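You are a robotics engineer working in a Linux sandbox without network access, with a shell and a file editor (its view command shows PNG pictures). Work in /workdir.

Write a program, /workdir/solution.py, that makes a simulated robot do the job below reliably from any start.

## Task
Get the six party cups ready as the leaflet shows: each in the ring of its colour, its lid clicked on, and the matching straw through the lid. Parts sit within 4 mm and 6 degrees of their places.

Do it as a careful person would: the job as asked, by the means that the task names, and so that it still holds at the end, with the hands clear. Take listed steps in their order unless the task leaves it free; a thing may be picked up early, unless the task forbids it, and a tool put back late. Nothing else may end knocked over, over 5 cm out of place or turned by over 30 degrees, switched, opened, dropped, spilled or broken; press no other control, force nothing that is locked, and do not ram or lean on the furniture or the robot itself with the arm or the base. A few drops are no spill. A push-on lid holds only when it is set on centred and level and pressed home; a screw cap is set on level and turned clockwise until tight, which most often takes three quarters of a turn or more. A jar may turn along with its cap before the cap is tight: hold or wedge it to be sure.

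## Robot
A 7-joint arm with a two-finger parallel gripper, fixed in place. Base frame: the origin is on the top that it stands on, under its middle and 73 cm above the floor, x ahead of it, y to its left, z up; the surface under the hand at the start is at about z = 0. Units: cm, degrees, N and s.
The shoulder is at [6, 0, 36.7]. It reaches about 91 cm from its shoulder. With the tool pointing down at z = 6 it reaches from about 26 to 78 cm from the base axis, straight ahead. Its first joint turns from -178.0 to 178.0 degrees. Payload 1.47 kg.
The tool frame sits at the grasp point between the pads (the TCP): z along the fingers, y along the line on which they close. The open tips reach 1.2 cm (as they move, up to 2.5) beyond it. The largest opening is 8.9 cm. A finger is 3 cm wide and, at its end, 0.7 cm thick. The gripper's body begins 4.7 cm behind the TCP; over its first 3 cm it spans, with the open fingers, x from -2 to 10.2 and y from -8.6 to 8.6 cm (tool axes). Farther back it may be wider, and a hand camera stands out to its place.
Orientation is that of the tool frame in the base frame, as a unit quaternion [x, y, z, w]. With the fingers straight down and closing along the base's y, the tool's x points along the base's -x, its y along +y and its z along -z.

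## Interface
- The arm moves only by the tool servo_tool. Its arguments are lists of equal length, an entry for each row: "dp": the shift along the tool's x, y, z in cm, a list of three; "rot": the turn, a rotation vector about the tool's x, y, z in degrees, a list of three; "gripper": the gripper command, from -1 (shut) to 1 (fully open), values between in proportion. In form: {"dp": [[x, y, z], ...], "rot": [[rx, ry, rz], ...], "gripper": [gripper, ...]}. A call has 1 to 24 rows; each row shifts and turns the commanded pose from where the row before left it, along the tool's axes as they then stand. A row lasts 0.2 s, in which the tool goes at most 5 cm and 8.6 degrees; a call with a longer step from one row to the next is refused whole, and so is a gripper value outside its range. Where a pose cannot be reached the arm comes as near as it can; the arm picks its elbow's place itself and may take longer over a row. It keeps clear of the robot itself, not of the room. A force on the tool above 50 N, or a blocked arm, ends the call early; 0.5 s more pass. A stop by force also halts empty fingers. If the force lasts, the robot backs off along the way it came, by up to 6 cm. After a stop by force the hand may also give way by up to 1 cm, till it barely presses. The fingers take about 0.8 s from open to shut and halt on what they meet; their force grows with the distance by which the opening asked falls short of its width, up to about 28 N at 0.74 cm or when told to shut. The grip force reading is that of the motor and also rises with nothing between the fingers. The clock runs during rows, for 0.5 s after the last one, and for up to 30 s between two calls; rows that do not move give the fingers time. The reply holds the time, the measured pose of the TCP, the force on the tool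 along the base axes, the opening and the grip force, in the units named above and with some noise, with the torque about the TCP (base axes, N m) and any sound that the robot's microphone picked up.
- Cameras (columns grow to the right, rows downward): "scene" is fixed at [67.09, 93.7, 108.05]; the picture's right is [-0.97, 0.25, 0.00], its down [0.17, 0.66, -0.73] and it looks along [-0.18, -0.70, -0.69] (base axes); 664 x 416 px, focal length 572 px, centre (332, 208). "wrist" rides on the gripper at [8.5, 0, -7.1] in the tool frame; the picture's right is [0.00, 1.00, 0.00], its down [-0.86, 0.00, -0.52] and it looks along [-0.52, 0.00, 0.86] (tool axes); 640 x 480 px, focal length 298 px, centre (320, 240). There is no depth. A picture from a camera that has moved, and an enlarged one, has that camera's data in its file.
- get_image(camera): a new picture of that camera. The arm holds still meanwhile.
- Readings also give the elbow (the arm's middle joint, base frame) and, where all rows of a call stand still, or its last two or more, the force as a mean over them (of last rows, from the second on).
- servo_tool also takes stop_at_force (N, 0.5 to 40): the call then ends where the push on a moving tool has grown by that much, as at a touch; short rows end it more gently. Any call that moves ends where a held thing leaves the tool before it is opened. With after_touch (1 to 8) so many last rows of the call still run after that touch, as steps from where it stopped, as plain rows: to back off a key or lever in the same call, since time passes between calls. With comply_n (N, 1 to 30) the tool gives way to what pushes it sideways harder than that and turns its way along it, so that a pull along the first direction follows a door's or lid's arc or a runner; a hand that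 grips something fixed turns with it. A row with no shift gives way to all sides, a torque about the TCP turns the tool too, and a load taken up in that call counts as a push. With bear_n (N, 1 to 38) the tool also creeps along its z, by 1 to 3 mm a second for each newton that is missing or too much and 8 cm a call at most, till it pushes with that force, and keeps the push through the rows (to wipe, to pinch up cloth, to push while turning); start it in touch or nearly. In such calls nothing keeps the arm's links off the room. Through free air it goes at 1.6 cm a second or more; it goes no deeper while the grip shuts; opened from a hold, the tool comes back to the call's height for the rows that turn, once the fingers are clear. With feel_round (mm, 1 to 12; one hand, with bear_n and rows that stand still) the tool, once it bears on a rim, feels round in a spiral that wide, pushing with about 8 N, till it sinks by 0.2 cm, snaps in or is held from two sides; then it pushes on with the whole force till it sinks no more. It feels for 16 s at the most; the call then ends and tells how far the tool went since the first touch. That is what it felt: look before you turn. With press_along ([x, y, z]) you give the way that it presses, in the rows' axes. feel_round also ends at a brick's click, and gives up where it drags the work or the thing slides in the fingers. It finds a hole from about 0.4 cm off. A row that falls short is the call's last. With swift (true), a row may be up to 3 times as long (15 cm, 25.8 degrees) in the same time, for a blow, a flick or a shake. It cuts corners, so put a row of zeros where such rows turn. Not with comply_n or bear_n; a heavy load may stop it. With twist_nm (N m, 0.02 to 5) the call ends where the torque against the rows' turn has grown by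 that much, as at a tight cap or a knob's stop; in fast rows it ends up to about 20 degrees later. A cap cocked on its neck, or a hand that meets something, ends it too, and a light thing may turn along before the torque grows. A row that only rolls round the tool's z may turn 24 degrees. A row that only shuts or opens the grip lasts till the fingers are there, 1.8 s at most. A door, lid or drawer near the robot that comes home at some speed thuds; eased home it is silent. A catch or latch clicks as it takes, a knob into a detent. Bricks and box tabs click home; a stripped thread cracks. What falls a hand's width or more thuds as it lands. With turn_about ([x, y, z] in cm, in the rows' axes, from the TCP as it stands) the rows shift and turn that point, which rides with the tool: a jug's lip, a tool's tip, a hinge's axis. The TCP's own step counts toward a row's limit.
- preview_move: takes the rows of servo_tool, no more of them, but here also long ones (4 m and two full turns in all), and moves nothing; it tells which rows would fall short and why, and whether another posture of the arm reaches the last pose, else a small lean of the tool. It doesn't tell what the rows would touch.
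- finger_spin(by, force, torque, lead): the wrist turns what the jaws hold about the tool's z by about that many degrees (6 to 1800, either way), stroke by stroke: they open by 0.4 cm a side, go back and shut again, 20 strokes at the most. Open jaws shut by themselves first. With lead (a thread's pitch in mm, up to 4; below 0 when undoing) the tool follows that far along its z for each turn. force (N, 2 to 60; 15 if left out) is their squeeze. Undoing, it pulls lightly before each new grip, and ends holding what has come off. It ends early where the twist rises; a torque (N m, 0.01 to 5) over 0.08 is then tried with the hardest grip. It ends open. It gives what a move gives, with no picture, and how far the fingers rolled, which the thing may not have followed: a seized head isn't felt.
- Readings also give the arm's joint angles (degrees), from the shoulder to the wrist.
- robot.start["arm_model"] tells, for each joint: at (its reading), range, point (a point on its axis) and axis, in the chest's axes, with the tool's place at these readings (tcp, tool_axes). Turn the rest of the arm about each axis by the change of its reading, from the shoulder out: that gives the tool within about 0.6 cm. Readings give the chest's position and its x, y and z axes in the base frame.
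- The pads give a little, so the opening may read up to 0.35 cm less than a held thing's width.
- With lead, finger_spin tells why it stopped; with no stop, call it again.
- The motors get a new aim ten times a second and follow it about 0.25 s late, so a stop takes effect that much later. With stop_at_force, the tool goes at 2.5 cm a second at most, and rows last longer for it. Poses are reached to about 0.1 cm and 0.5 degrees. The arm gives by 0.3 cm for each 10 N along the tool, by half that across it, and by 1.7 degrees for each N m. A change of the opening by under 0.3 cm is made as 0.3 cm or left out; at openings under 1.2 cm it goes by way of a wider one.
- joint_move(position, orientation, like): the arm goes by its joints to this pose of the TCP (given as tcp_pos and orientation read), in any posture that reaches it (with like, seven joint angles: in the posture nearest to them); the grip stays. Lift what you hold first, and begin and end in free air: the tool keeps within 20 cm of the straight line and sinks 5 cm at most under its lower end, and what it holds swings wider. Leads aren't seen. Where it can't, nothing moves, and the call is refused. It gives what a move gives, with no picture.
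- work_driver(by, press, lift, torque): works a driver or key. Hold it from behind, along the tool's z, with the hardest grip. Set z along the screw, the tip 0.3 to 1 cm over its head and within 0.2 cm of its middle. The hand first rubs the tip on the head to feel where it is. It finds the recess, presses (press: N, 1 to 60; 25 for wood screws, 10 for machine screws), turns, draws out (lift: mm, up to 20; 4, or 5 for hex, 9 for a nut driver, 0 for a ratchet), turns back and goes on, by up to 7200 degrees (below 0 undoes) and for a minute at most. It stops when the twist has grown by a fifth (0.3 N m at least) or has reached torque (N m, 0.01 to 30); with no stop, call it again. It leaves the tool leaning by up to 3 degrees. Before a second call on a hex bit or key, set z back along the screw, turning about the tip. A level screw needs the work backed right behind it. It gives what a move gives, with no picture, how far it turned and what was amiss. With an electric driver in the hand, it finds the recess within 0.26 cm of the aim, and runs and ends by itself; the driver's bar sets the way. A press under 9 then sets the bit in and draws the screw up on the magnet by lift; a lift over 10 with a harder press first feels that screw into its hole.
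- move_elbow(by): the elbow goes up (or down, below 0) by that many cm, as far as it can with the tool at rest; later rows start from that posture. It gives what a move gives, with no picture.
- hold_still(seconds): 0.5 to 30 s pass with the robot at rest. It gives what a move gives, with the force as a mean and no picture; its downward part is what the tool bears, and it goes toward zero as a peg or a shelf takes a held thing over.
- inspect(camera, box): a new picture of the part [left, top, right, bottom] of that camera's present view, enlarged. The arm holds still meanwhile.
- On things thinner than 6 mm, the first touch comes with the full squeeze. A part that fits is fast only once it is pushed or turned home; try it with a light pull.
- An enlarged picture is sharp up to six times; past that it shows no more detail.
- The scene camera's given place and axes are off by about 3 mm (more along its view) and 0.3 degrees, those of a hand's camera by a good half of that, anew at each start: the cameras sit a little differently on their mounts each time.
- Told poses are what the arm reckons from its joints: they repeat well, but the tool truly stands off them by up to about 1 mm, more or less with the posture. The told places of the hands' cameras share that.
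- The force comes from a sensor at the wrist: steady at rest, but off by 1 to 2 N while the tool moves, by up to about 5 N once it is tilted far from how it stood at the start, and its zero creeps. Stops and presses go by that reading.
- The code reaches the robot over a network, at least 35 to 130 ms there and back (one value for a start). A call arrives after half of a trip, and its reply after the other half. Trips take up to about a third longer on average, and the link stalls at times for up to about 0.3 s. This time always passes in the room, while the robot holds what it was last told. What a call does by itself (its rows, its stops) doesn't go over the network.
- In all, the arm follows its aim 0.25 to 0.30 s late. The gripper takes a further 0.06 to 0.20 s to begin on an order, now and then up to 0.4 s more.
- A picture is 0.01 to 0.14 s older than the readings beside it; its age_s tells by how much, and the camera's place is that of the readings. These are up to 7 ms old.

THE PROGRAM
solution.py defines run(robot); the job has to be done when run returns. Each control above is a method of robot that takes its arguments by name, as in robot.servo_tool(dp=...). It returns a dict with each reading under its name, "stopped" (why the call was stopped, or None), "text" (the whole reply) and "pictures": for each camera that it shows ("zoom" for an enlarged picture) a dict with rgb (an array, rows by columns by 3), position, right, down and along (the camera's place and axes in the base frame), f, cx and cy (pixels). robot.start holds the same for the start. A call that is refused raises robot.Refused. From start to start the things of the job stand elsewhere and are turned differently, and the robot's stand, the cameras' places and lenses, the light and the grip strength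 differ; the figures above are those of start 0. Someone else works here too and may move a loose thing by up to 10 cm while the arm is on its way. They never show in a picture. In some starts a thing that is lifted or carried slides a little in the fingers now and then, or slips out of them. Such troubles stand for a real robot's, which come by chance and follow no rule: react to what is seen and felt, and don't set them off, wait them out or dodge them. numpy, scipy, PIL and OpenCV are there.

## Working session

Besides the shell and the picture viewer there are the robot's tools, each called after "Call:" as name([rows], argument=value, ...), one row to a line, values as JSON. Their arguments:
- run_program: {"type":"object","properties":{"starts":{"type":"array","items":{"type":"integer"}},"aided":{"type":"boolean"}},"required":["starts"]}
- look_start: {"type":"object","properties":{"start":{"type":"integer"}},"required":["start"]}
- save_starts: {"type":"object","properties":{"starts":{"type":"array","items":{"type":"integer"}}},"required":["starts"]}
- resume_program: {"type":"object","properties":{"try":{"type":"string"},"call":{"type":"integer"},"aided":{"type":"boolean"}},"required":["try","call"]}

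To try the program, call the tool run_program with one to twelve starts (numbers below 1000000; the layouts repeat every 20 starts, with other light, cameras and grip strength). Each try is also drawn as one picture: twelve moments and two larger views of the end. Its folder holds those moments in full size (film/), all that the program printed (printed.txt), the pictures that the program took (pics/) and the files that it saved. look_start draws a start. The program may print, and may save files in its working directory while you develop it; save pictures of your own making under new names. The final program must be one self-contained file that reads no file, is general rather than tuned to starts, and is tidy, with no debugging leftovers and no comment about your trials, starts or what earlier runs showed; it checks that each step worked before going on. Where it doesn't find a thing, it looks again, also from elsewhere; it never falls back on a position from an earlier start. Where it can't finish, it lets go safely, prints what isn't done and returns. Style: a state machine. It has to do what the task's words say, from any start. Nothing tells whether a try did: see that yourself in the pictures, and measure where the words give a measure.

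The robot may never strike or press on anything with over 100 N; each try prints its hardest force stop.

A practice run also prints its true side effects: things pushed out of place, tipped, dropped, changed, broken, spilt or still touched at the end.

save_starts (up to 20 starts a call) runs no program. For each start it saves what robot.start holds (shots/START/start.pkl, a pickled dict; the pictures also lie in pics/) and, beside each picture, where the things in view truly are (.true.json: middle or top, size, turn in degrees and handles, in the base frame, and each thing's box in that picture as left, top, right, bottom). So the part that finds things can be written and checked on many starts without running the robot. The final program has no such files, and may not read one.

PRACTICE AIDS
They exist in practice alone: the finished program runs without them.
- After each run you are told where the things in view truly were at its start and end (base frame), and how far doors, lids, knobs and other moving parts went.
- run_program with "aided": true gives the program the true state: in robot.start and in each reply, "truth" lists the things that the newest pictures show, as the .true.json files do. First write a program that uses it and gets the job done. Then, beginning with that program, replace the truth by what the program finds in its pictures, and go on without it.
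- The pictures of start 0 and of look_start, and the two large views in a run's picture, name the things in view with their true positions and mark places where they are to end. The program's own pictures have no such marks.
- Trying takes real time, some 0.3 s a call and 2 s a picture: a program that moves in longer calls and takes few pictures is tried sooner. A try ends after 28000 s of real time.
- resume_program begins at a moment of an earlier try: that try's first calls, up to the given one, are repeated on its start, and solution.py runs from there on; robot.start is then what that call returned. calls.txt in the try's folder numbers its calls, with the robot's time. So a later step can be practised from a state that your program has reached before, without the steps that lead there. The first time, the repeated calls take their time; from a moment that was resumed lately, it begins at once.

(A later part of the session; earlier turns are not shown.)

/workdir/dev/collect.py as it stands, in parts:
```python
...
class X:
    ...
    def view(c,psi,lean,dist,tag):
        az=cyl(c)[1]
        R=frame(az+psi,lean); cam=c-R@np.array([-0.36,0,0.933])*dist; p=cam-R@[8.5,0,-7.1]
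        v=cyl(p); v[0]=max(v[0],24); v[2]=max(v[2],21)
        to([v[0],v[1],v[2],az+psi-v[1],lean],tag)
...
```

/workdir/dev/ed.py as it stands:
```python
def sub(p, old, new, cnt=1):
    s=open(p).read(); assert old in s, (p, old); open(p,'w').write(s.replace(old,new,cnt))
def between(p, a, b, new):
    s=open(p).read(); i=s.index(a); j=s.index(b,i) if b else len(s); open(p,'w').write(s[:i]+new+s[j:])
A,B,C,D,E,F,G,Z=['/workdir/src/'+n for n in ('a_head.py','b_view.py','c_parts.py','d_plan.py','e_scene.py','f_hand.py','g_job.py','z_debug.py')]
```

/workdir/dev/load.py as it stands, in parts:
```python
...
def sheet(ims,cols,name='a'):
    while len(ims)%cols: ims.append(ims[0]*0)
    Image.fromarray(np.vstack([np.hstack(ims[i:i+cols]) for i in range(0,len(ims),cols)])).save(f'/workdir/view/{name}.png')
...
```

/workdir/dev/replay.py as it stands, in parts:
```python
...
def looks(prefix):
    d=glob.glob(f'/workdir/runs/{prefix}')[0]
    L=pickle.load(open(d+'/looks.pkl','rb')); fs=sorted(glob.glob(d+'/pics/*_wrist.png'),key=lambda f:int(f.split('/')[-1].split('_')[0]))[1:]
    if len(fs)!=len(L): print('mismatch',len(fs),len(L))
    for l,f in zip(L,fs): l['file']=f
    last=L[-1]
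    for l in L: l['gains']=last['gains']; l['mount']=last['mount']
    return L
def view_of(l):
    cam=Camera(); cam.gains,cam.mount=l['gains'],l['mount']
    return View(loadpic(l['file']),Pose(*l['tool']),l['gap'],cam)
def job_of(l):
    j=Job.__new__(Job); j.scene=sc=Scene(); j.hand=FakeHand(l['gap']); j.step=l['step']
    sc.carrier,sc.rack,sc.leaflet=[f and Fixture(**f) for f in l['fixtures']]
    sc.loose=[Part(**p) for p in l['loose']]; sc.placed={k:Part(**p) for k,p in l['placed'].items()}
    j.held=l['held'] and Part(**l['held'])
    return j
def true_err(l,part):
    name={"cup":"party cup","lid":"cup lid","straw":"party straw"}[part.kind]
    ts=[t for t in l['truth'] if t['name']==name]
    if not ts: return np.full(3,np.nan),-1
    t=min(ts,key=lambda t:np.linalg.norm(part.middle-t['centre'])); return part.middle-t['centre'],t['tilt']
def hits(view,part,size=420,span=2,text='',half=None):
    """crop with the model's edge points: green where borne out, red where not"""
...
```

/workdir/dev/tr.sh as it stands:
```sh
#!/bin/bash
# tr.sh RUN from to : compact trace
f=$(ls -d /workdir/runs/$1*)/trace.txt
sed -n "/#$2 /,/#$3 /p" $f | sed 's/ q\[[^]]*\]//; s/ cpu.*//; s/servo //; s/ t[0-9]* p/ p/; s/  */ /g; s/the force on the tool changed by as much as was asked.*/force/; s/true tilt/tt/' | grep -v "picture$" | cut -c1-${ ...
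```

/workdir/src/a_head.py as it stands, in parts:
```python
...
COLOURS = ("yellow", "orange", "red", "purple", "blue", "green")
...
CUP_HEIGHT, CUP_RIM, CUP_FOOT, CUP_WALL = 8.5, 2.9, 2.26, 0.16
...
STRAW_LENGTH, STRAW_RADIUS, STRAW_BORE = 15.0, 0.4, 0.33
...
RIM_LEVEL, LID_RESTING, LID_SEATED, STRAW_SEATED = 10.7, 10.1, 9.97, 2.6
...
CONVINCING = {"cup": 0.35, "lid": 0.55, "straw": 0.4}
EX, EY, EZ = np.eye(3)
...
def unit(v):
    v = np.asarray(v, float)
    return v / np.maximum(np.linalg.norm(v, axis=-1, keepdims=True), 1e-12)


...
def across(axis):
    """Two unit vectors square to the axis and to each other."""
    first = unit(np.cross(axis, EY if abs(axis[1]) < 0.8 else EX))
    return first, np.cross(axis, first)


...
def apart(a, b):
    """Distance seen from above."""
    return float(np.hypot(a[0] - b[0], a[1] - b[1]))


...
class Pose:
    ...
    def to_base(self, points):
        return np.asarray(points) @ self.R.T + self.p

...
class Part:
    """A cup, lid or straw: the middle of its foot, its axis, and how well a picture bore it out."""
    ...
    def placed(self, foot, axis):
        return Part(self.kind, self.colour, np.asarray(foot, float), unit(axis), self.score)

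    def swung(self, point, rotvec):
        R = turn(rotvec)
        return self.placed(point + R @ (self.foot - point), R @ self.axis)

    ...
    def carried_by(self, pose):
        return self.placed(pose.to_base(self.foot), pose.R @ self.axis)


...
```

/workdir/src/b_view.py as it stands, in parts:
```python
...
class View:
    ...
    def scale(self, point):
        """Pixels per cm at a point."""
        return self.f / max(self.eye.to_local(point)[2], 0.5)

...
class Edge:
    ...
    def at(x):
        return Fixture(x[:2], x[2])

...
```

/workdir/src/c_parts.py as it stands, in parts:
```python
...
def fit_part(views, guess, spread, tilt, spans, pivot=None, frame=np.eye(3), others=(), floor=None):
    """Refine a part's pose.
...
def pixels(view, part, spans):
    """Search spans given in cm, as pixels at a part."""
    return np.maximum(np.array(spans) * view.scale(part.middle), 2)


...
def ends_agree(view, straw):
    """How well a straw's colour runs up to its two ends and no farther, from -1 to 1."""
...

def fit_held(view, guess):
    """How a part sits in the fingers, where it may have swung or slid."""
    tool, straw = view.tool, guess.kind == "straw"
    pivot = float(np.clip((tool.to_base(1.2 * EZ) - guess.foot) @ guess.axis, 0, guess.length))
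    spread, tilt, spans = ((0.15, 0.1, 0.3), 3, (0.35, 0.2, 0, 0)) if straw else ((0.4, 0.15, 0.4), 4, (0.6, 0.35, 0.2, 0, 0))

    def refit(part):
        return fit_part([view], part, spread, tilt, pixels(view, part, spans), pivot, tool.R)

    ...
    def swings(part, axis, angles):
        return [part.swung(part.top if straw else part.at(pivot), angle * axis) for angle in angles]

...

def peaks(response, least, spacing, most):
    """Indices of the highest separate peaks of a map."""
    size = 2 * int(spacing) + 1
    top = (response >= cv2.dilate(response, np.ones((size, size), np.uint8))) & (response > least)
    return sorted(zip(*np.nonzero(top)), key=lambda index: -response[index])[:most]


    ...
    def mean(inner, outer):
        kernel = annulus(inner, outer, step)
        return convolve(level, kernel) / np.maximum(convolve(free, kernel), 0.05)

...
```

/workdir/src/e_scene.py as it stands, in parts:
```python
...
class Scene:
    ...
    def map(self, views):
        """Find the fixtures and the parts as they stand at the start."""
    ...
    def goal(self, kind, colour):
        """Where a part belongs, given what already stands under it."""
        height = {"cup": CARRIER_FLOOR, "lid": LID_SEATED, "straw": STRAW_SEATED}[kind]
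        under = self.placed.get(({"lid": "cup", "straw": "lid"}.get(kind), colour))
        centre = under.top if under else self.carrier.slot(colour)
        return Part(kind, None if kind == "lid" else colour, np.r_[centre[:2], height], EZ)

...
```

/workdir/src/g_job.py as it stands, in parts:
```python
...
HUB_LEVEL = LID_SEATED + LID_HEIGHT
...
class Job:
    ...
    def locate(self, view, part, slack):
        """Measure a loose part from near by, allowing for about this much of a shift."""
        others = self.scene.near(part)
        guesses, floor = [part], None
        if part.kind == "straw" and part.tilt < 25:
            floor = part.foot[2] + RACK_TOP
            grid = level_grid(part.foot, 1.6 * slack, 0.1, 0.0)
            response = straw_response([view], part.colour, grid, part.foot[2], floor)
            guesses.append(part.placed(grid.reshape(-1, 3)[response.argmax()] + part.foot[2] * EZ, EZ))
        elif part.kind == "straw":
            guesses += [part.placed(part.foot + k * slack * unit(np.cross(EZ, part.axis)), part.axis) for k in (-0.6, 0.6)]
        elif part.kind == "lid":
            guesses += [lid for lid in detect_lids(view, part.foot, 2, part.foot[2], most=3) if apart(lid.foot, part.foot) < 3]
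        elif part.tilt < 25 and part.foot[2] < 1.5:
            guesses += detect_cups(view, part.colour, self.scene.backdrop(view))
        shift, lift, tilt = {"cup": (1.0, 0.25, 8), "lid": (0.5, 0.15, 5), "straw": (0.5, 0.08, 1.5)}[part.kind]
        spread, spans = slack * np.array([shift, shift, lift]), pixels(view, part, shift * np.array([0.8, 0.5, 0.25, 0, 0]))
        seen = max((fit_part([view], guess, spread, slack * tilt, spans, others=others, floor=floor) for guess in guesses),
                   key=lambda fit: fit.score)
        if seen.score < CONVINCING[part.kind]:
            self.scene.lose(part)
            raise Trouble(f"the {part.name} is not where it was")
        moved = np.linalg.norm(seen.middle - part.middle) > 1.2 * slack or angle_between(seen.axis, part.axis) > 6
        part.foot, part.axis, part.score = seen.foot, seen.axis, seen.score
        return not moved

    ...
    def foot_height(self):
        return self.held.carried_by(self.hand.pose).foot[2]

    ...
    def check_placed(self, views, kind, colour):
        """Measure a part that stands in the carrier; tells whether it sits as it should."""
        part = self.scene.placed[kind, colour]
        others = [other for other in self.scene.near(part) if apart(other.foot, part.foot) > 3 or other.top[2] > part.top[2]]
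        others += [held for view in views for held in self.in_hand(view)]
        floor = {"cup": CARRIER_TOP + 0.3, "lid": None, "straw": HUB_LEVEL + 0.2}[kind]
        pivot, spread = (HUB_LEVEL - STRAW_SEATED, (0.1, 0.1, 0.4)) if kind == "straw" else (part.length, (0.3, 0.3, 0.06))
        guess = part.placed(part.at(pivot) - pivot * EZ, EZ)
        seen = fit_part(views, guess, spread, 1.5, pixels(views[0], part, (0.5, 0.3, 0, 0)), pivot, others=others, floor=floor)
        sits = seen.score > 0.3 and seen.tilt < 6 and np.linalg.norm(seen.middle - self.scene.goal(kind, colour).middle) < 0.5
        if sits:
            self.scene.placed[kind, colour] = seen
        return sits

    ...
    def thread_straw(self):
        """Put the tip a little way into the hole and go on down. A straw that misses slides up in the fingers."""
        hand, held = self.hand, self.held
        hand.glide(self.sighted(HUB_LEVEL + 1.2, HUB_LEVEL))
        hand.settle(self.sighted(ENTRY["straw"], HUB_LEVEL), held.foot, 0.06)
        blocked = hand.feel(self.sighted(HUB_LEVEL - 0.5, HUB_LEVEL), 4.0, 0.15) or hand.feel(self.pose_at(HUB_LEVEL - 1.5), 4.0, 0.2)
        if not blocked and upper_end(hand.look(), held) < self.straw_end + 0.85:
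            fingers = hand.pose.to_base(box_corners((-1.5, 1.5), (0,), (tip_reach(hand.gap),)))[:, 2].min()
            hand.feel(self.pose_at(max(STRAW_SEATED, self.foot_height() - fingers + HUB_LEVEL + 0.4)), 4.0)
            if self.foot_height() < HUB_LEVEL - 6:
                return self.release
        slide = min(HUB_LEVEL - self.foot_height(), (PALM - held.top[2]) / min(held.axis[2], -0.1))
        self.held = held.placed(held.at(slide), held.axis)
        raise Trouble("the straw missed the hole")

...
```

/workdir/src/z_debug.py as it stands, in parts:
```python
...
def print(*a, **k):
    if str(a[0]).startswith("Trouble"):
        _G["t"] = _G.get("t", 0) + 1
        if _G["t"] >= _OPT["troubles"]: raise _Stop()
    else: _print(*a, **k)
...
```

```bash
cd /workdir; for s in 202 210; do grep -n "== inspect" -A32 runs/024_start$s/trace.txt | grep -E "check_|inspect" | head -9 | cut -c1-190; done; dev/tr.sh 024_start202 592 625 140; dev/tr.sh 024_start208 610 650 140
```

```text
817:== inspect ('straw', 'green') cpu 88
826-   check_carrier [ 30.2  -23.78] 172.2 s0.61 True
827-   check_placed yellow straw [ 21.36 -27.04   2.83] tilt 0.9 s0.50 err [ 0.02 -0.14  0.23] true tilt 4 False
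828-   check_placed lid [ 21.38 -26.91  10.01] tilt 1.0 s0.81 err [-0.01 -0.03  0.03] true tilt 0 True
829-   check_placed orange straw [ 29.69 -27.97   2.53] tilt 2.1 s0.58 err [-0.06  0.05 -0.08] true tilt 3 True
830-   check_placed red straw [ 37.74 -28.86   2.57] tilt 0.6 s0.70 err [-0.   -0.02 -0.03] true tilt 2 True
831-   check_placed purple straw [ 22.86 -18.44   2.5 ] tilt 0.1 s0.52 err [ 0.04 -0.04 -0.1 ] true tilt 0 True
832-   check_placed blue straw [ 30.74 -19.32   2.86] tilt 0.6 s0.61 err [-0.15  0.11  0.26] true tilt 1 True
833-   check_placed lid [ 38.96 -20.58  10.01] tilt 1.0 s0.69 err [-0.05 -0.    0.03] true tilt 0 True
857:== inspect ('straw', 'green') cpu 92
865-   check_carrier [38.87 -6.44] -135.2 s0.78 True
866-   check_placed yellow straw [ 35.93 -15.12   2.5 ] tilt 0.4 s0.72 err [-0.05 -0.06 -0.1 ] true tilt 0 True
867-   check_placed orange straw [41.7  -9.51  2.45] tilt 0.1 s0.62 err [ 0.01 -0.09 -0.15] true tilt 0 True
868-   check_placed red straw [47.58 -3.75  2.28] tilt 0.6 s0.56 err [ 0.06 -0.16 -0.32] true tilt 4 False
869-   check_placed lid [47.58 -3.73 10.03] tilt 0.1 s0.79 err [5.78 5.66 0.05] true tilt 0 True
870-   check_placed purple straw [30.24 -9.53  2.61] tilt 0.6 s0.71 err [-0.06 -0.05  0.01] true tilt 0 True
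871-   check_placed blue straw [35.61 -3.54  2.76] tilt 1.0 s0.69 err [ 0.04 -0.1   0.16] true tilt 2 True
872-   check_placed green straw [41.62  2.32  2.54] tilt 1.2 s0.68 err [ 0.08 -0.1  -0.06] true tilt 1 True
 #592 n4 p[ 38.65 -20.44 33.67] F[ 0.4 -0.2 -0.3] g0.68/1.2 
== aim_straw ('straw', 'green')
 #593 n5 p[ 38.15 -22.85 28.01] F[ 1. -0.6 0.1] g0.68/0.8 
 check_hold green straw [-2.9 0.01 15.11] tilt 168.4 s0.64 axis [ 11.54 -0.35 -56.12] err [-0.24 0.18 -1.29] tt 0 True
 check_placed lid [ 38.94 -20.53 10.02] tilt 0.9 s0.68 err [-0.05 0.08 0.04] tt 0 True
 upper end 14.45 err [-0.24 0.18 -1.29] tt 0
== aim_straw ('straw', 'green')
 #595 n2 p[ 38.25 -22.89 29.22] F[ 0.9 -0.6 -0.4] g0.68/1.1 
 check_hold green straw [-2.92 0.01 15.15] tilt 168.3 s0.64 axis [ 11.61 -0.48 -56.11] err [-0.12 0.14 -1.34] tt 2 True
 check_placed lid [ 38.95 -20.54 10.02] tilt 0.2 s0.77 err [-0.05 0.06 0.04] tt 0 True
 upper end 14.20 err [-0.12 0.14 -1.34] tt 2
== thread_straw ('straw', 'green')
 #597 n2 p[ 38.89 -20.76 28.8 ] F[ 1. -0.6 0.1] g0.68/1.1 
 #598 n2 p[ 38.86 -20.59 28.25] F[ 0.9 -0.5 -0.1] g0.68/0.9 
 #599 n2 p[ 38.95 -20.68 28.24] F[ 0.7 -0.9 -0.1] g0.68/0.7 
 #600 n10 p[ 38.58 -20.38 27.22] F[ 1. -0.7 -0.2] g0.68/1.1 
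 #601 n8 p[ 38.76 -20.53 26.2 ] F[ 0.5 -0.7 1.6] g0.68/1.3 
 upper end 14.50 err [-0.12 0.18 -1.44] tt 2
 #603 n19 p[ 38.73 -20.51 25.99] F[ 0.6 -0.6 -0.1] g0.68/1.4 stopped in row 3: force
!! trouble the straw missed the hole
== recover ('straw', 'green')
 #604 n6 p[ 38.62 -20.42 33.73] F[ 1.2 -0.4 -0.5] g0.68/1.0 
 check_hold green straw [-1.91 0.03 13.16] tilt 171.0 s0.51 axis [ 8.92 -0.36 -56.6 ] err [-0.02 -0.01 0.03] tt 1 True
== carry ('straw', 'green')
 #607 n9 p[ 37.86 -17.8 32.86] F[ 0.9 -0.7 0. ] g0.68/0.8 
 check_hold green straw [-1.89 -0.04 13.16] tilt 171.1 s0.65 axis [ 8.85 0.13 -56.61] err [ 0. 0.04 -0.03] tt 1 True
 check_carrier [ 30.15 -23.76] 172.3 s0.56 False
== line_up ('straw', 'green')
 #609 n4 p[ 38.87 -20.43 32.86] F[ 0.9 -0.5 -0.1] g0.68/0.9 
== aim_straw ('straw', 'green')
 #610 n5 p[ 37.08 -22.04 27.09] F[ 0.8 -0.6 -0.2] g0.68/1.5 
 check_hold green straw [-1.92 -0.01 13.16] tilt 171.1 s0.66 axis [ 8.91 0.02 -56.6 ] err [-0.04 0.06 -0.03] tt 0 True
 check_placed lid [ 38.99 -20.58 10.03] tilt 1.1 s0.67 err [-0.02 0. 0.05] tt 0 True
 upper end 14.70 err [-0.04 0.06 -0.03] tt 0
== thread_straw ('straw', 'green')
 #612 n2 p[ 39.05 -20.86 26.76] F[ 0.6 -0.8 -0.4] g0.68/1.0 
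 #613 n2 p[ 38.98 -20.63 26.12] F[ 0.7 -1. 0.3] g0.68/1.2 
 #614 n10 p[ 38.92 -20.37 25.04] F[ 0.9 -0.7 -0.4] g0.68/1.6 
 #615 n8 p[ 38.84 -20.44 24.01] F[ 1.3 -0.7 0. ] g0.68/0.9 
 upper end 15.15 err [-0. 0.04 0.04] tt 0
 #617 n19 p[ 38.9 -20.54 15.93] F[ 0.9 -0.4 -0.2] g0.68/1.2 
== release ('straw', 'green')
 #618 n1 p[ 38.89 -20.53 15.91] F[ 0.9 -0.5 -0.3] g2.60/0.1 
 #619 n5 p[ 38.89 -20.59 23.46] F[ 0.6 -0.4 -0.1] g2.60/0.1 
 check_placed green straw [ 38.98 -20.63 2.61] tilt 0.2 s0.63 err [ 0.07 -0.12 0.01] tt 1 True
== choose ('straw', 'green')
== search ('straw', 'yellow')
 #622 n17 p[ 17.13 -28.01 29.48] F[ 0.3 -0.3 0. ] g2.60/0.0 
 #625 n17 p[ 23.63 -30.81 29.51] F[ 0.8 -0.5 0. ] g2.60/0.0 
```

```bash
cd /workdir/dev; cat > t29.py <<'EOF'
from replay import *
import load
from multiprocessing import Pool
RUNS=['024_start%d'%k for k in (200,201,202,203,205,206,208,209,210)]
def one(r):
    L=looks(r); ins=[l for l in L if l['state']=='inspect'][:3]; V=[view_of(l) for l in ins]; out=[]
    def chk(j,V,k,c,l):
        old=load.fit_part; res=[]
        def spy(*a,**kw):
            x=old(*a,**kw); res.append(x); return x
        load.fit_part=spy; g=j.scene.goal(k,c)
        ok=j.check_placed(V,k,c); load.fit_part=old; s=max(res,key=lambda s:s.score)
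        e,t=true_err(l,s)
        return '%s%s s%.2f t%.1f/%s dz%.2f/%.2f h%.2f'%('' if ok else '**',c[0],s.score,s.tilt,t,s.foot[2]-g.foot[2],e[2],apart(s.at(9.6),g.foot))
    j=job_of(ins[0]); out.append(r+' insp '+'; '.join(chk(j,V,'straw',c,ins[0]) for c in COLOURS if ('straw',c) in j.scene.placed))
    out.append('    rel '+'; '.join(chk(job_of(l),[view_of(l)],*l['step'],l) for l in L if l['state']=='release' and l['step'][0]=='straw'))
    return '\n'.join(out)
with Pool(2) as P: print('\n'.join(P.map(one,RUNS)))
EOF
time python3 t29.py
```

```text
024_start200 insp y s0.67 t1.5/4 dz-0.30/-0.30 h0.15; o s0.74 t0.7/2 dz0.03/0.03 h0.06; r s0.85 t0.6/2 dz-0.05/-0.05 h0.04; p s0.64 t1.1/2 dz-0.17/-0.17 h0.03; b s0.70 t0.4/1 dz0.04/0.04 h0.10; g s0.96 t1.1/2 dz-0.00/-0.01 h0.11
    rel y s0.99 t0.6/4 dz-0.46/-0.46 h0.04; o s0.61 t0.1/2 dz-0.02/-0.02 h0.03; r s0.61 t0.8/2 dz-0.03/-0.03 h0.04; p s1.00 t0.3/2 dz-0.17/-0.17 h0.02; b s0.66 t0.4/1 dz-0.03/-0.03 h0.00; g s0.76 t0.2/2 dz-0.07/-0.07 h0.03
024_start201 insp y s0.81 t0.3/0 dz-0.02/-0.02 h0.05; o s0.74 t0.3/0 dz-0.05/-0.05 h0.05; r s0.90 t0.7/1 dz0.05/0.05 h0.04; p s0.84 t0.4/0 dz-0.03/-0.03 h0.05; b s0.79 t0.5/0 dz-0.10/-0.10 h0.05; g s0.71 t0.7/1 dz-0.06/-0.06 h0.06
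    rel y s0.67 t0.1/0 dz0.03/0.03 h0.02; o s0.69 t0.2/0 dz0.02/0.02 h0.04; r s0.64 t0.2/1 dz-0.07/-0.07 h0.03; p s1.00 t0.3/0 dz-0.12/-0.12 h0.05; b s1.00 t0.7/0 dz-0.00/-0.00 h0.02; g s0.94 t0.3/1 dz-0.10/-0.10 h0.04
024_start202 insp **y s0.21 t0.5/4 dz0.50/0.50 h0.01; o s0.58 t2.0/3 dz-0.07/-0.08 h0.13; r s0.69 t0.7/2 dz-0.04/-0.04 h0.05; p s0.52 t0.2/0 dz-0.10/-0.10 h0.14; b s0.61 t0.7/1 dz0.26/0.26 h0.08
    rel y s0.50 t0.9/4 dz0.23/0.23 h0.05; o s0.45 t0.3/3 dz-0.03/-0.03 h0.03; r s0.67 t0.3/2 dz-0.03/-0.03 h0.00; p s0.62 t0.6/0 dz-0.09/-0.09 h0.07; b s0.59 t0.1/1 dz-0.04/-0.04 h0.04; g s0.63 t0.2/1 dz0.01/0.01 h0.01
024_start203 insp y s0.87 t0.3/0 dz0.00/0.00 h0.06; o s0.70 t1.2/3 dz-0.35/-0.35 h0.14; r s0.75 t0.3/0 dz-0.00/-0.00 h0.10; p s0.63 t0.6/0 dz-0.11/-0.11 h0.05; b s0.79 t0.1/0 dz0.11/0.11 h0.06; g s0.32 t0.3/4 dz0.05/0.05 h0.03
    rel y s0.84 t0.4/0 dz-0.09/-0.09 h0.08; o s0.92 t0.7/3 dz-0.42/-0.42 h0.05; r s0.63 t0.2/0 dz-0.03/-0.03 h0.01; p s0.81 t0.2/0 dz-0.02/-0.02 h0.01; b s1.00 t0.8/0 dz-0.05/-0.05 h0.08; g s0.37 t0.2/4 dz-0.05/-0.05 h0.03
024_start205 insp y s0.86 t0.2/0 dz0.01/0.01 h0.06; o s0.74 t0.6/0 dz-0.07/-0.07 h0.10; r s0.79 t0.6/2 dz0.03/0.03 h0.06; p s0.91 t0.5/0 dz-0.05/-0.05 h0.03; b s0.66 t0.2/1 dz-0.17/-0.17 h0.12; g s0.64 t0.3/0 dz-0.15/-0.15 h0.07
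    rel y s0.70 t0.1/0 dz0.00/0.00 h0.06; o s0.62 t0.2/0 dz-0.08/-0.08 h0.08; r s0.64 t0.3/2 dz-0.03/-0.03 h0.01; p s0.70 t0.2/0 dz-0.04/-0.04 h0.02; b s0.80 t0.2/1 dz-0.00/-0.00 h0.04; g s0.65 t0.1/0 dz0.01/0.01 h0.01
024_start206 insp y s0.81 t0.4/1 dz-0.04/-0.04 h0.00; o s0.72 t0.2/1 dz-0.07/-0.07 h0.05; r s0.73 t0.8/1 dz0.10/0.10 h0.05; p s0.72 t0.3/0 dz-0.05/-0.05 h0.08; b s0.72 t0.1/0 dz-0.02/-0.02 h0.05; g s0.66 t0.2/0 dz0.11/0.11 h0.11
    rel y s0.59 t0.3/1 dz-0.04/-0.04 h0.01; o s0.57 t0.2/1 dz-0.05/-0.05 h0.02; r s0.59 t0.6/1 dz0.01/0.01 h0.04; p s1.00 t0.7/0 dz0.07/0.07 h0.03; b s0.93 t0.4/0 dz-0.01/-0.01 h0.01; g s0.90 t0.4/0 dz0.06/0.06 h0.02
024_start208 insp y s0.63 t0.6/0 dz0.02/0.02 h0.11; o s0.64 t0.1/1 dz0.02/0.02 h0.07; r s0.69 t0.1/0 dz-0.07/-0.07 h0.12; p s0.66 t0.4/0 dz-0.14/-0.14 h0.09; b s0.76 t0.3/0 dz0.20/0.20 h0.06; g s0.54 t0.3/1 dz0.19/0.19 h0.07
    rel y s0.65 t0.1/0 dz-0.02/-0.02 h0.07; o s0.61 t0.4/1 dz0.09/0.09 h0.04; r s0.61 t0.3/0 dz-0.04/-0.04 h0.10; p s0.67 t0.2/0 dz-0.08/-0.08 h0.08; b s0.69 t0.4/0 dz0.02/0.02 h0.05; g s0.65 t0.2/1 dz-0.00/-0.00 h0.06
024_start209 insp y s0.76 t0.3/1 dz-0.16/-0.16 h0.08; o s0.56 t0.4/1 dz-0.20/-0.20 h0.03; r s0.74 t0.4/0 dz-0.08/-0.08 h0.04; p s0.69 t0.7/0 dz-0.04/-0.05 h0.07; b s0.70 t0.7/1 dz-0.13/-0.13 h0.07; g s0.69 t1.6/2 dz-0.06/-0.07 h0.06
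    rel y s0.66 t0.3/1 dz0.05/0.05 h0.04; o s0.57 t0.5/1 dz-0.08/-0.09 h0.01; r s0.64 t0.3/0 dz-0.06/-0.06 h0.08; p s0.81 t0.5/0 dz0.03/0.03 h0.06; b s0.97 t0.4/1 dz-0.12/-0.12 h0.05; g s0.70 t0.1/2 dz-0.06/-0.06 h0.03
024_start210 insp y s0.73 t0.5/0 dz-0.09/-0.09 h0.00; o s0.60 t0.0/0 dz-0.15/-0.15 h0.08; **r s0.41 t0.7/4 dz-0.66/-0.66 h0.10; p s0.65 t0.5/0 dz-0.05/-0.05 h0.05; b s0.80 t1.0/2 dz0.09/0.09 h0.04; g s0.68 t1.2/1 dz-0.06/-0.07 h0.06
    rel y s0.65 t0.1/0 dz-0.04/-0.04 h0.01; o s0.62 t0.1/0 dz0.04/0.04 h0.01; r s0.56 t0.6/4 dz-0.32/-0.32 h0.04; p s1.00 t0.5/0 dz-0.06/-0.06 h0.03; b s0.96 t0.5/2 dz-0.04/-0.04 h0.01; g s0.87 t0.5/1 dz-0.08/-0.08 h0.02
real	0m13.854s
user	0m24.230s
sys	0m0.463s
```

```bash
cd /workdir; cat > dev/tr.sh <<'EOF'
#!/bin/bash
# tr.sh RUN from to [width] [q]: compact trace
f=$(ls -d /workdir/runs/$1*)/trace.txt
q='s/ q\[[^]]*\]//'; [ -n "$5" ] && q=''
awk -v a=$2 -v b=$3 '{ if ($1 ~ /^#[0-9]+$/) n=substr($1,2)+0; if (n>=a && n<=b) print }' $f | sed "$q; s/ cpu.*//; s/servo //; s/ t[0-9]* p/ p/; s/  */ /g; s/the force on the tool changed by as much as was asked.*/force/; s/true tilt/tt/" | grep -v "picture$" | cut -c1-${4:-150}
EOF
dev/tr.sh 024_start208 614 632 140; echo; dev/tr.sh 024_start208 66 96 170 q;  echo; dev/tr.sh 024_start203 160 200 150
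```

```text
 #614 n5 p[50.95 3.24 28.01] F[-0.6 0.4 -0.4] g0.73/1.0 
 check_hold blue straw [-0.05 0.14 14.24] tilt 179.2 s0.73 axis [ 0.37 -0.69 -57.29] err [-0.1 0.11 -0.02] tt 0 True
 check_placed lid [49.62 5.54 10.01] tilt 0.8 s0.72 err [0.03 0.15 0.03] tt 0 True
 upper end 15.20 err [-0.1 0.11 -0.02] tt 0
== thread_straw ('straw', 'blue')
 #616 n4 p[50.05 5.6 27.64] F[-0.4 0.2 -0.6] g0.73/1.6 
 #617 n2 p[49.81 5.54 27.11] F[-0.5 0.3 -0.4] g0.73/1.7 
 #618 n2 p[49.96 5.62 27.01] F[-0.8 0.1 -0.1] g0.73/1.8 
 #619 n2 p[49.84 5.64 27.09] F[-0.8 0.4 -0.4] g0.73/1.6 
 #620 n2 p[49.81 5.53 27.01] F[-0.6 0.2 -0.5] g0.73/1.2 
 #621 n10 p[49.48 5.52 26.08] F[-0.8 0.5 2.3] g0.67/1.5 
 #622 n8 p[49.64 5.46 25.13] F[-0.7 0.1 -0.3] g0.73/1.5 stopped in row 8: force
!! trouble the straw missed the hole
== recover ('straw', 'blue')
 #623 n6 p[49.53 5.41 33.76] F[-0.8 0.3 -0.4] g0.73/2.0 
 check_hold blue straw [ 0.23 0.01 13.04] tilt 179.7 s0.59 axis [ -0.26 -0.09 -57.3 ] err [ 0.08 0.04 -0.3 ] tt 2 True
== carry ('straw', 'blue')
 #626 n2 p[47.49 5.28 32.61] F[-0.6 0.3 -0.3] g0.73/1.4 
 check_hold blue straw [ 0.15 0.01 13.04] tilt 179.9 s0.77 axis [ 0.11 -0.08 -57.3 ] err [ 0.04 0.11 -0.35] tt 1 True
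 check_carrier [52.01 1.98] -147.1 s0.79 True
 check_placed lid [49.55 5.49 10. ] tilt 0.4 s0.81 err [-0.06 0.09 0.02] tt 0 True
== line_up ('straw', 'blue')
 #628 n2 p[49.36 5.48 32.58] F[-1. 0.6 -0.3] g0.73/1.7 
== aim_straw ('straw', 'blue')
 #629 n5 p[50.83 3.27 26.88] F[-0.9 0.4 -0.1] g0.73/1.3 
 check_hold blue straw [ 0.13 -0. 13.04] tilt 179.8 s0.69 axis [ 0.19 -0.01 -57.3 ] err [ 0.05 0.1 -0.36] tt 2 True
 check_placed lid [49.6 5.47 10.01] tilt 1.1 s0.70 err [0.02 0.06 0.04] tt 0 True
 upper end 15.30 err [ 0.05 0.1 -0.36] tt 2
== thread_straw ('straw', 'blue')
 #631 n2 p[49.96 5.5 26.44] F[-0.5 0.3 -0.2] g0.73/0.6 
 #632 n2 p[49.73 5.5 25.87] F[-0.7 0.3 -0.4] g0.73/1.3 

 #66 n12 p[73.18 39.32 8.46] F[ 0. -0.1 0.1] g7.28/0.1 q[28 67 4 62 -6 26 1] 
 locate orange cup [73.26 39.45 0.43] tilt 0.7 s0.81 err [-0.08 0.12 -0.22] tt 0 True
 #68 n2 p[73.04 39.31 8.66] F[ 0.1 -0.2 -0.1] g7.28/0.0 q[27 67 5 63 -6 25 1] 
 #69 n1 p[73.05 39.31 8.68] F[ 0. -0.1 0.1] g5.57/10.0 q[27 67 5 63 -6 25 1] 
 #70 n6 p[72.95 39.37 16.06] F[ 0. 0. -0.1] g5.57/10.1 q[27 58 5 66 -6 31 1] 
== carry ('cup', 'orange')
 #72 n13 p[48.8 19.34 30.9 ] F[-0.2 0.1 -0.1] g5.57/10.2 q[ 17 -13 7 144 6 24 -7] 
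 #74 n12 p[48.55 -2.18 20.89] F[-0.1 0.2 0.1] g5.57/10.2 q[ 12 -6 -14 156 17 6 -24] 
 check_hold orange cup [-3.4 0.05 7.54] tilt 154.9 s0.85 axis [ 24.33 -0.14 -51.88] err [ 0.03 -0.01 -0.23] tt 1 True
 check_carrier [52.02 1.95] -147.1 s0.87 True
== line_up ('cup', 'orange')
 #76 n5 p[54.12 -1.46 20.91] F[-0.1 0. 0.2] g5.57/9.7 q[ 14 3 -13 145 26 7 -30] 
 #77 n5 p[54.24 -1.6 15.86] F[ 0. 0.3 -0.2] g5.57/10.0 q[ 7 13 -1 141 56 0 -56] 
 check_hold orange cup [-3.37 0.01 7.56] tilt 155.1 s0.67 axis [ 24.15 0.17 -51.96] err [-0. 0.07 -0.18] tt 0 True
 #79 n2 p[54.16 -1.51 14.84] F[-0.4 -0.2 -0.3] g5.57/10.3 q[ 5 15 2 141 59 -1 -59] 
== set_cup ('cup', 'orange')
 #80 n10 p[54.2 -1.58 10.94] F[-0.3 0.1 -0.1] g5.57/10.2 q[-28 29 38 133 80 -16 -87] 
 #81 n9 p[54.11 -1.54 10.26] F[0. 0.1 0.2] g5.57/9.8 q[-34 32 43 135 72 -20 -81] stopped in row 9: force
== release ('cup', 'orange')
 #82 n1 p[54.11 -1.53 10.25] F[-0.1 -0. -0.1] g7.25/0.1 q[-32 32 42 135 73 -20 -82] 
 #83 n5 p[54.13 -1.49 17.8 ] F[-0.2 0.1 0. ] g7.25/0.2 q[ -48 30 60 123 117 -28 -128] 
 check_placed orange cup [54.59 -1.44 2.19] tilt 2.1 s0.70 err [ 0.15 0.2 -0.06] tt 0 True
== choose ('cup', 'orange')
== approach ('cup', 'red')
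 #85 preview would fall short: row 8, 9, 10, 11 (row 8: the arm is stretched; short by 2.4 cm and 2.0 degrees; another posture of the arm reaches the last pose)
 #86 move_ n0 p[54.12 -1.5 17.8 ] F[-0.3 -0.1 -0.1] g7.25/0.0 q[ -43 27 54 121 124 -25 -134] 
 #87 preview would fall short: row 8, 9, 10, 11 (row 8: the arm is stretched; short by 2.3 cm and 2.0 degrees; another posture of the arm reaches the last pose)
!! trouble the arm cannot follow the route
== recover ('cup', 'red')
 #88 n4 p[54.14 -1.56 20.8 ] F[-0.1 0. 0.1] g7.25/0.0 q[ -50 27 62 119 129 -30 -140] 
== choose ('cup', 'red')
== approach ('cup', 'red')
 #89 preview would fall short: row 8, 9, 10, 11 (row 8: the arm is stretched; short by 2.3 cm and 2.0 degrees; another posture of the arm reaches the last pose)
 #90 move_ n0 p[54.13 -1.56 20.79] F[-0.5 -0.1 0. ] g7.25/0.0 q[ -42 23 51 117 142 -27 -152] 
 #91 preview would fall short: row 8, 9, 10, 11 (row 8: the arm is stretched; short by 2.3 cm and 2.0 degrees; another posture of the arm reaches the last pose)
!! trouble the arm cannot follow the route
== recover ('cup', 'red')
 #92 n4 p[54.12 -1.46 23.78] F[0.1 0. 0.1] g7.25/0.1 q[ -49 23 59 115 142 -32 -153] 
 #93 joint n0 p[43.95 -1.16 39.98] F[-0.1 0.3 0. ] g7.25/0.0 q[ -2 -19 0 124 0 75 0] 
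== choose ('cup', 'red')
== approach ('cup', 'red')
 #95 n15 p[70.02 25.52 15.98] F[0.4 0.4 0.3] g7.25/0.0 q[16 51 9 70 -8 54 -3] 
 locate red cup [70.53 25.85 0.5 ] tilt 0.6 s0.58 err [-0.01 0.07 -0.15] tt 0 True
 grasp lean 5 grounded False cost 0.10
== take ('cup', 'red')

 check_placed blue cup [34.85 -1. 2.17] tilt 0.5 s0.70 err [ 0.06 0.06 -0.08] tt 0 True
== choose ('cup', 'blue')
== approach ('cup', 'green')
 #162 n16 p[75.91 17.25 15.69] F[-0.4 -0.3 0.1] g7.25/0.0 
 locate green cup [80.22 18.64 0.14] tilt 3.0 s0.67 err [ 0.69 0.92 -0.31] tt 15 False
 grasp lean 20 grounded False cost 1.09
== approach ('cup', 'green')
 #165 n4 p[77.51 17.27 15.27] F[-0.3 -0.2 -0.7] g7.25/0.1 
 locate green cup [80.02 18.75 0.15] tilt 3.6 s0.56 err [ 0.63 1. -0.31] tt 15 True
 grasp lean 20 grounded False cost 1.26
== take ('cup', 'green')
 #167 n4 p[78.68 17.68 12.47] F[-0.3 -0.2 -0.5] g7.25/0.2 
 #168 n11 p[80.21 18.32 8.4 ] F[-0.3 -0.1 -0.3] g7.25/0.1 
 locate green cup [79.66 18.38 0.19] tilt 4.5 s0.43 err [ 0.48 0.78 -0.27] tt 15 True
 #170 n2 p[80.23 18.17 8.28] F[-0.4 0. -0.6] g7.25/0.0 
 #171 n1 p[80.23 18.25 8.41] F[-0.4 0.1 0.6] g5.71/14.7 
 #172 n6 p[80.12 17.77 15.77] F[-0.4 -0.1 -0.7] g5.71/14.2 
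== carry ('cup', 'green')
 #174 n16 p[49.72 10.71 20.72] F[-0.4 -0.2 -0.6] g5.71/14.7 
 #176 n16 p[41.91 9.57 20.72] F[-0.4 0.5 0. ] g5.71/14.8 
 check_hold green cup [-5.21 0.24 6.75] tilt 141.3 s0.68 axis [ 35.8 -1.26 -44.72] err [ 0.39 0.68 -0.34] tt 11 False
 check_carrier [37.56 -4.27] -139.7 s0.97 True
== carry ('cup', 'green')
 #179 n5 p[42.1 11.36 21.22] F[-0.4 0.6 0.4] g5.71/14.2 
 check_hold green cup [-5.15 0.38 6.82] tilt 142.0 s0.69 axis [ 35.21 -2.35 -45.14] err [ 0.39 0.51 -0.55] tt 12 True
 check_carrier [37.58 -4.27] -139.7 s0.97 True
== line_up ('cup', 'green')
 #181 n5 p[41.16 4.28 21.2 ] F[-0.4 0.6 0.5] g5.71/14.3 
 #182 n5 p[41.09 4.4 16.14] F[-0.5 0.6 0.1] g5.71/14.6 
 check_hold green cup [-5.11 0.43 6.77] tilt 141.8 s0.70 axis [ 35.36 -2.79 -45. ] err [ 0.32 0.5 -0.48] tt 11 True
 #184 n2 p[41.21 4.34 15.13] F[-0.6 0.6 0.3] g5.71/14.6 
== set_cup ('cup', 'green')
 #185 n11 p[41.23 4.42 13.51] F[-0.8 0.8 1. ] g5.71/14.4 stopped in row 6: force
!! trouble the cup does not go down into its ring
== recover ('cup', 'green')
 #186 n6 p[41.16 4.4 21.27] F[-0.6 0.3 0.4] g5.71/14.5 
 check_hold green cup [-3.77 0.94 7.25] tilt 151.1 s0.77 axis [ 26.67 -7.42 -50.17] err [ 0.11 -0.02 -0.13] tt 11 False
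== carry ('cup', 'green')
 #189 n15 p[41.92 2.36 24.23] F[-0.4 0.1 0. ] g5.71/14.3 
 #191 n14 p[42.51 0.35 24.33] F[-0.2 -0.1 -0.7] g5.71/13.8 
 #193 n14 p[42.82 -1.65 20.87] F[-0.2 -0.2 -1.3] g5.71/14.1 
 check_hold green cup [-3.78 1.01 7.25] tilt 151.0 s0.90 axis [ 26.69 -7.71 -50.12] err [-0.03 0.04 -0.16] tt 1 True
 check_carrier [37.53 -4.27] -139.8 s0.87 True
== line_up ('cup', 'green')
 #195 n5 p[41.21 4.3 20.93] F[ 0.1 -0.6 -1.3] g5.71/14.2 
 #196 n5 p[41.24 4.15 15.81] F[-0.2 -0.4 -1. ] g5.71/14.5 
 check_hold green cup [-3.74 0.96 7.25] tilt 151.4 s0.82 axis [ 26.49 -7.15 -50.3 ] err [-0.09 0.02 -0.12] tt 0 True
 #198 n2 p[41.12 4.16 14.8 ] F[-0.2 -0.4 -1.2] g5.71/14.0 
== set_cup ('cup', 'green')
 #199 n10 p[41.22 4.22 10.82] F[-0.1 -0.5 -1. ] g5.71/13.7 
 #200 n8 p[41.17 4.14 10.22] F[-0.2 -0.6 -0.6] g5.68/13.6 stopped in row 8: force
== release ('cup', 'green')
```

```bash
cd /workdir/dev; python3 - <<'EOF'
from ed import *
between(C,'def fit_held(view, guess):','def peaks(','''def swings(part, point, axes, angles):
    return [part.swung(point, angle * axis) for axis in axes for angle in angles]


def slides(part, ways, lengths):
    return [part.placed(part.foot + length * way, part.axis) for way in ways for length in lengths]


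def better(best, refit, starts, margin=0.06, merit=lambda part: part.score):
    """A fit, or one from another start if that is clearly better."""
    rival = max(map(refit, starts), key=merit)
    return max(refit(rival), rival, key=merit) if merit(rival) > merit(best) + margin else best


def best_tilt(best, refit, height, angle):
    """Tip a fit about its point at this height for as long as that makes it better."""
    for _ in range(3):
        first, second = across(best.axis)
        axes = [way[0] * first + way[1] * second for way in map(heading, (0, 60, 120))]
        best, before = better(best, refit, swings(best, best.at(height), axes, (-angle, angle))), best
        if best is before:
            break
    return best


def fit_held(view, guess):
    """How a part sits in the fingers, where it may have swung or slid."""
    tool, straw = view.tool, guess.kind == "straw"
    pivot = float(np.clip((tool.to_base(1.2 * EZ) - guess.foot) @ guess.axis, 0, guess.length))
    spread, tilt, spans = ((0.15, 0.1, 0.3), 3, (0.35, 0.2, 0, 0)) if straw else ((0.4, 0.15, 0.4), 4, (0.6, 0.35, 0.2, 0, 0))

    def refit(part):
        return fit_part([view], part, spread, tilt, pixels(view, part, spans), pivot, tool.R)

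    def merit(part):
        return part.score + 0.6 * ends_agree(view, part)

    best, closing = refit(guess), tool.R[:, 1]
    if straw:
        best = better(best, refit, swings(guess, guess.top, [closing], np.arange(-30, 31, 2.5)), 0.15, merit)
        sight, lengths = unit(view.eye.p - best.foot), np.arange(-1.2, 3.7, 0.4)
        feet = best.foot + np.outer(lengths, sight) / max(sight @ best.axis, 0.5)
        return better(best, refit, [best.placed(foot, top - foot) for foot, top in zip(feet, best.at(STRAW_LENGTH + lengths))], 0.15, merit)
    best = better(best, refit, swings(guess, guess.at(pivot), [closing], (-30, -20, -10, 10, 20, 30)))
    best = better(best, refit, slides(best, (best.axis, unit(np.cross(best.axis, closing))), (-1.6, -0.8, 0.8, 1.6)))
    return best_tilt(best, refit, pivot, 10)


''')
between(G,'        seen = max((fit_part([view], guess, spread, slack * tilt','        if seen.score < CONVINCING[part.kind]:','''
        def refit(guess):
            return fit_part([view], guess, spread, slack * tilt, spans, others=others, floor=floor)

        seen = max(map(refit, guesses), key=lambda fit: fit.score)
        if part.kind == "cup":
            seen = best_tilt(seen, refit, CUP_HEIGHT, 10)
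''')
between(G,'        pivot, spread = (HUB_LEVEL - STRAW_SEATED','        if sits:','''        pivot, spread, play = ((HUB_LEVEL - STRAW_SEATED, (0.1, 0.1, 0.3), 1.0) if kind == "straw"
                               else (part.length, (0.3, 0.3, 0.06), 0.5))

        def refit(guess):
            return fit_part(views, guess, spread, 1.5, pixels(views[0], part, (0.5, 0.3, 0, 0)), pivot, others=others, floor=floor)

        seen = refit(part.placed(part.at(pivot) - pivot * EZ, EZ))
        if kind == "straw":
            seen = best_tilt(seen, refit, pivot, 3)
        sits = seen.score > 0.3 and seen.tilt < 6 and np.linalg.norm(seen.at(pivot) - self.scene.goal(kind, colour).at(pivot)) < play
''')
sub(G,'max(STRAW_SEATED, self.foot_height()','max(STRAW_SEATED - 0.4, self.foot_height()')
EOF
python3 t29.py | grep -E "\*\*|202|203|210" ; cat > t30.py <<'EOF'
from replay import *
import load,sys
from multiprocessing import Pool
RUNS=[d.split('/')[-1] for d in sorted(glob.glob('/workdir/runs/024*'))]
def one(r):
    L=looks(r); out=[]
    for l in L:
        if not l['step'] or l['step'][0]!='cup': continue
        if l['state'] in('approach','take'):
            j=job_of(l); ps=[p for p in j.scene.loose if p.name==l['step'][1]+' cup']
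            if not ps: continue
            p=ps[0]; t=time.process_time()
            try: j.locate(view_of(l),p,1.0 if l['state']=='approach' else 0.4)
            except Trouble: p.score=-1
        elif l['state'] in('carry','line_up') and l['held']:
            v=view_of(l); t=time.process_time(); p=fit_held(v,Part(**l['held']).carried_by(v.tool))
        else: continue
        e,tt=true_err(l,p); out.append((r,l['n'],l['state'],e,p.tilt,tt,p.score,time.process_time()-t))
    return out
with Pool(2) as P: out=sum(P.map(one,RUNS),[])
for st in ('approach','take','carry','line_up'):
    o=[x for x in out if x[2]==st]; print(st,len(o),'xy',np.percentile([np.hypot(*x[3][:2]) for x in o],[50,90,100]),'tilt',np.percentile([abs(x[4]-x[5]) for x in o],[50,90,100]),'s',np.percentile([x[6] for x in o],[0,10,50]),'t',np.mean([x[7] for x in o]))
for x in out:
    if np.hypot(*x[3][:2])>0.35 or abs(x[4]-x[5])>4: print(*x[:4],'%.1f/%s s%.2f'%x[4:7])
EOF
python3 t30.py
```

```text
024_start202 insp y s0.52 t2.9/4 dz0.18/0.17 h0.16; o s0.60 t1.4/3 dz-0.07/-0.08 h0.22; r s0.81 t2.3/2 dz-0.16/-0.16 h0.08; p s0.56 t1.1/0 dz-0.08/-0.08 h0.21; b s0.65 t1.4/1 dz0.14/0.14 h0.14
024_start203 insp y s0.88 t1.5/0 dz0.04/0.04 h0.07; o s0.76 t1.8/3 dz-0.14/-0.14 h0.19; r s0.84 t1.1/0 dz-0.10/-0.10 h0.17; p s0.75 t1.9/0 dz-0.05/-0.05 h0.09; b s0.81 t0.9/0 dz0.09/0.09 h0.04; g s0.76 t5.5/4 dz-0.09/-0.13 h0.06
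024_start210 insp y s0.73 t0.5/0 dz-0.09/-0.09 h0.00; o s0.66 t1.2/0 dz-0.01/-0.01 h0.09; r s0.94 t3.4/4 dz-0.01/-0.02 h0.09; p s0.78 t1.5/0 dz0.01/0.01 h0.11; b s0.70 t2.3/2 dz0.05/0.04 h0.10; g s0.69 t1.7/1 dz0.09/0.09 h0.14
approach 60 xy [0.08 0.19 1.18] tilt [ 0.4   0.77 12.04] s [0.56 0.63 0.76] t 0.3869945050666671
take 56 xy [0.09 0.15 0.44] tilt [0.31 0.58 6.93] s [0.45 0.7  0.81] t 0.4085823779107144
carry 56 xy [0.1  0.2  0.64] tilt [ 0.41  0.68 10.87] s [0.63 0.73 0.83] t 0.676294159285714
line_up 55 xy [0.09 0.18 0.25] tilt [0.33 0.71 1.21] s [0.56 0.64 0.73] t 0.6697302514181817
024_start202 52 carry [-0.23  0.28 -0.19] 0.5/0 s0.73
024_start203 44 take [-0.05  0.43  0.33] 6.9/0 s0.45
024_start203 163 approach [ 0.69  0.92 -0.31] 3.0/15 s0.67
024_start203 166 approach [ 0.63  1.   -0.31] 3.6/15 s0.56
024_start203 177 carry [ 0.01  0.41 -0.36] 14.6/11 s0.85
024_start203 180 carry [ 0.39  0.51 -0.55] 1.1/12 s0.69
```

```bash
cd /workdir/dev; cat > t31.py <<'EOF'
from replay import *
L=looks('024_start203'); ims=[]
for n in (163,166,169,180,44):
    l=[l for l in L if l['n']==n][0]; v=view_of(l); j=job_of(l)
    if l['held']: p=fit_held(v,Part(**l['held']).carried_by(v.tool))
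    else:
        p=[p for p in j.scene.loose if p.name==l['step'][1]+' cup'][0]; print(p.foot,p.axis); j.locate(v,p,1.0 if l['state']=='approach' else 0.4)
    print(n,p.foot,p.axis,p.top,p.score,[t for t in l['truth'] if t['name']=='party cup' and np.linalg.norm(p.middle-t['centre'])<3])
    ims.append(hits(v,p,400,text=str(n),half=v.scale(p.middle)*6))
sheet(ims,3)
EOF
python3 t31.py
```

```text
[78.95 16.78  0.52] [-0.02  0.05  1.  ]
163 [80.22 18.64  0.14] [-0.01 -0.05  1.  ] [80.15 18.21  8.63] 0.6724120548793248 [{'name': 'party cup', 'centre': [79.5, 17.5, 4.7], 'size': [5.8, 5.8, 8.5], 'yaw': -12.0, 'tilt': 15, 'foot_top_z': [-0.5, 9.8]}]
[80.22 18.64  0.14] [-0.01 -0.05  1.  ]
166 [80.02 18.75  0.15] [ 0.02 -0.06  1.  ] [80.23 18.25  8.64] 0.5605217615763346 [{'name': 'party cup', 'centre': [79.5, 17.5, 4.7], 'size': [5.8, 5.8, 8.5], 'yaw': -12.0, 'tilt': 15, 'foot_top_z': [-0.5, 9.8]}]
[80.02 18.75  0.15] [ 0.02 -0.06  1.  ]
169 [78.73 16.72  0.45] [0.18 0.19 0.97] [80.26 18.3   8.66] 0.9593756392195418 [{'name': 'party cup', 'centre': [79.5, 17.5, 4.7], 'size': [5.8, 5.8, 8.5], 'yaw': -12.0, 'tilt': 15, 'foot_top_z': [-0.5, 9.8]}]
180 [41.91 11.17 12.7 ] [0.02 0.01 1.  ] [42.06 11.25 21.2 ] 0.6891175857698074 [{'name': 'party cup', 'centre': [41.6, 10.7, 17.5], 'size': [5.8, 5.8, 8.5], 'yaw': -123.0, 'tilt': 12, 'foot_top_z': [12.7, 22.3]}]
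[54.13 31.46  0.34] [-0.13  0.13  0.98]
44 [54.95 39.76  0.41] [-0.05  0.11  0.99] [54.55 40.71  8.85] 0.44786645798456104 [{'name': 'party cup', 'centre': [54.8, 39.8, 4.3], 'size': [5.8, 5.8, 8.5], 'yaw': -129.0, 'tilt': 0, 'foot_top_z': [0.0, 8.5]}]
```

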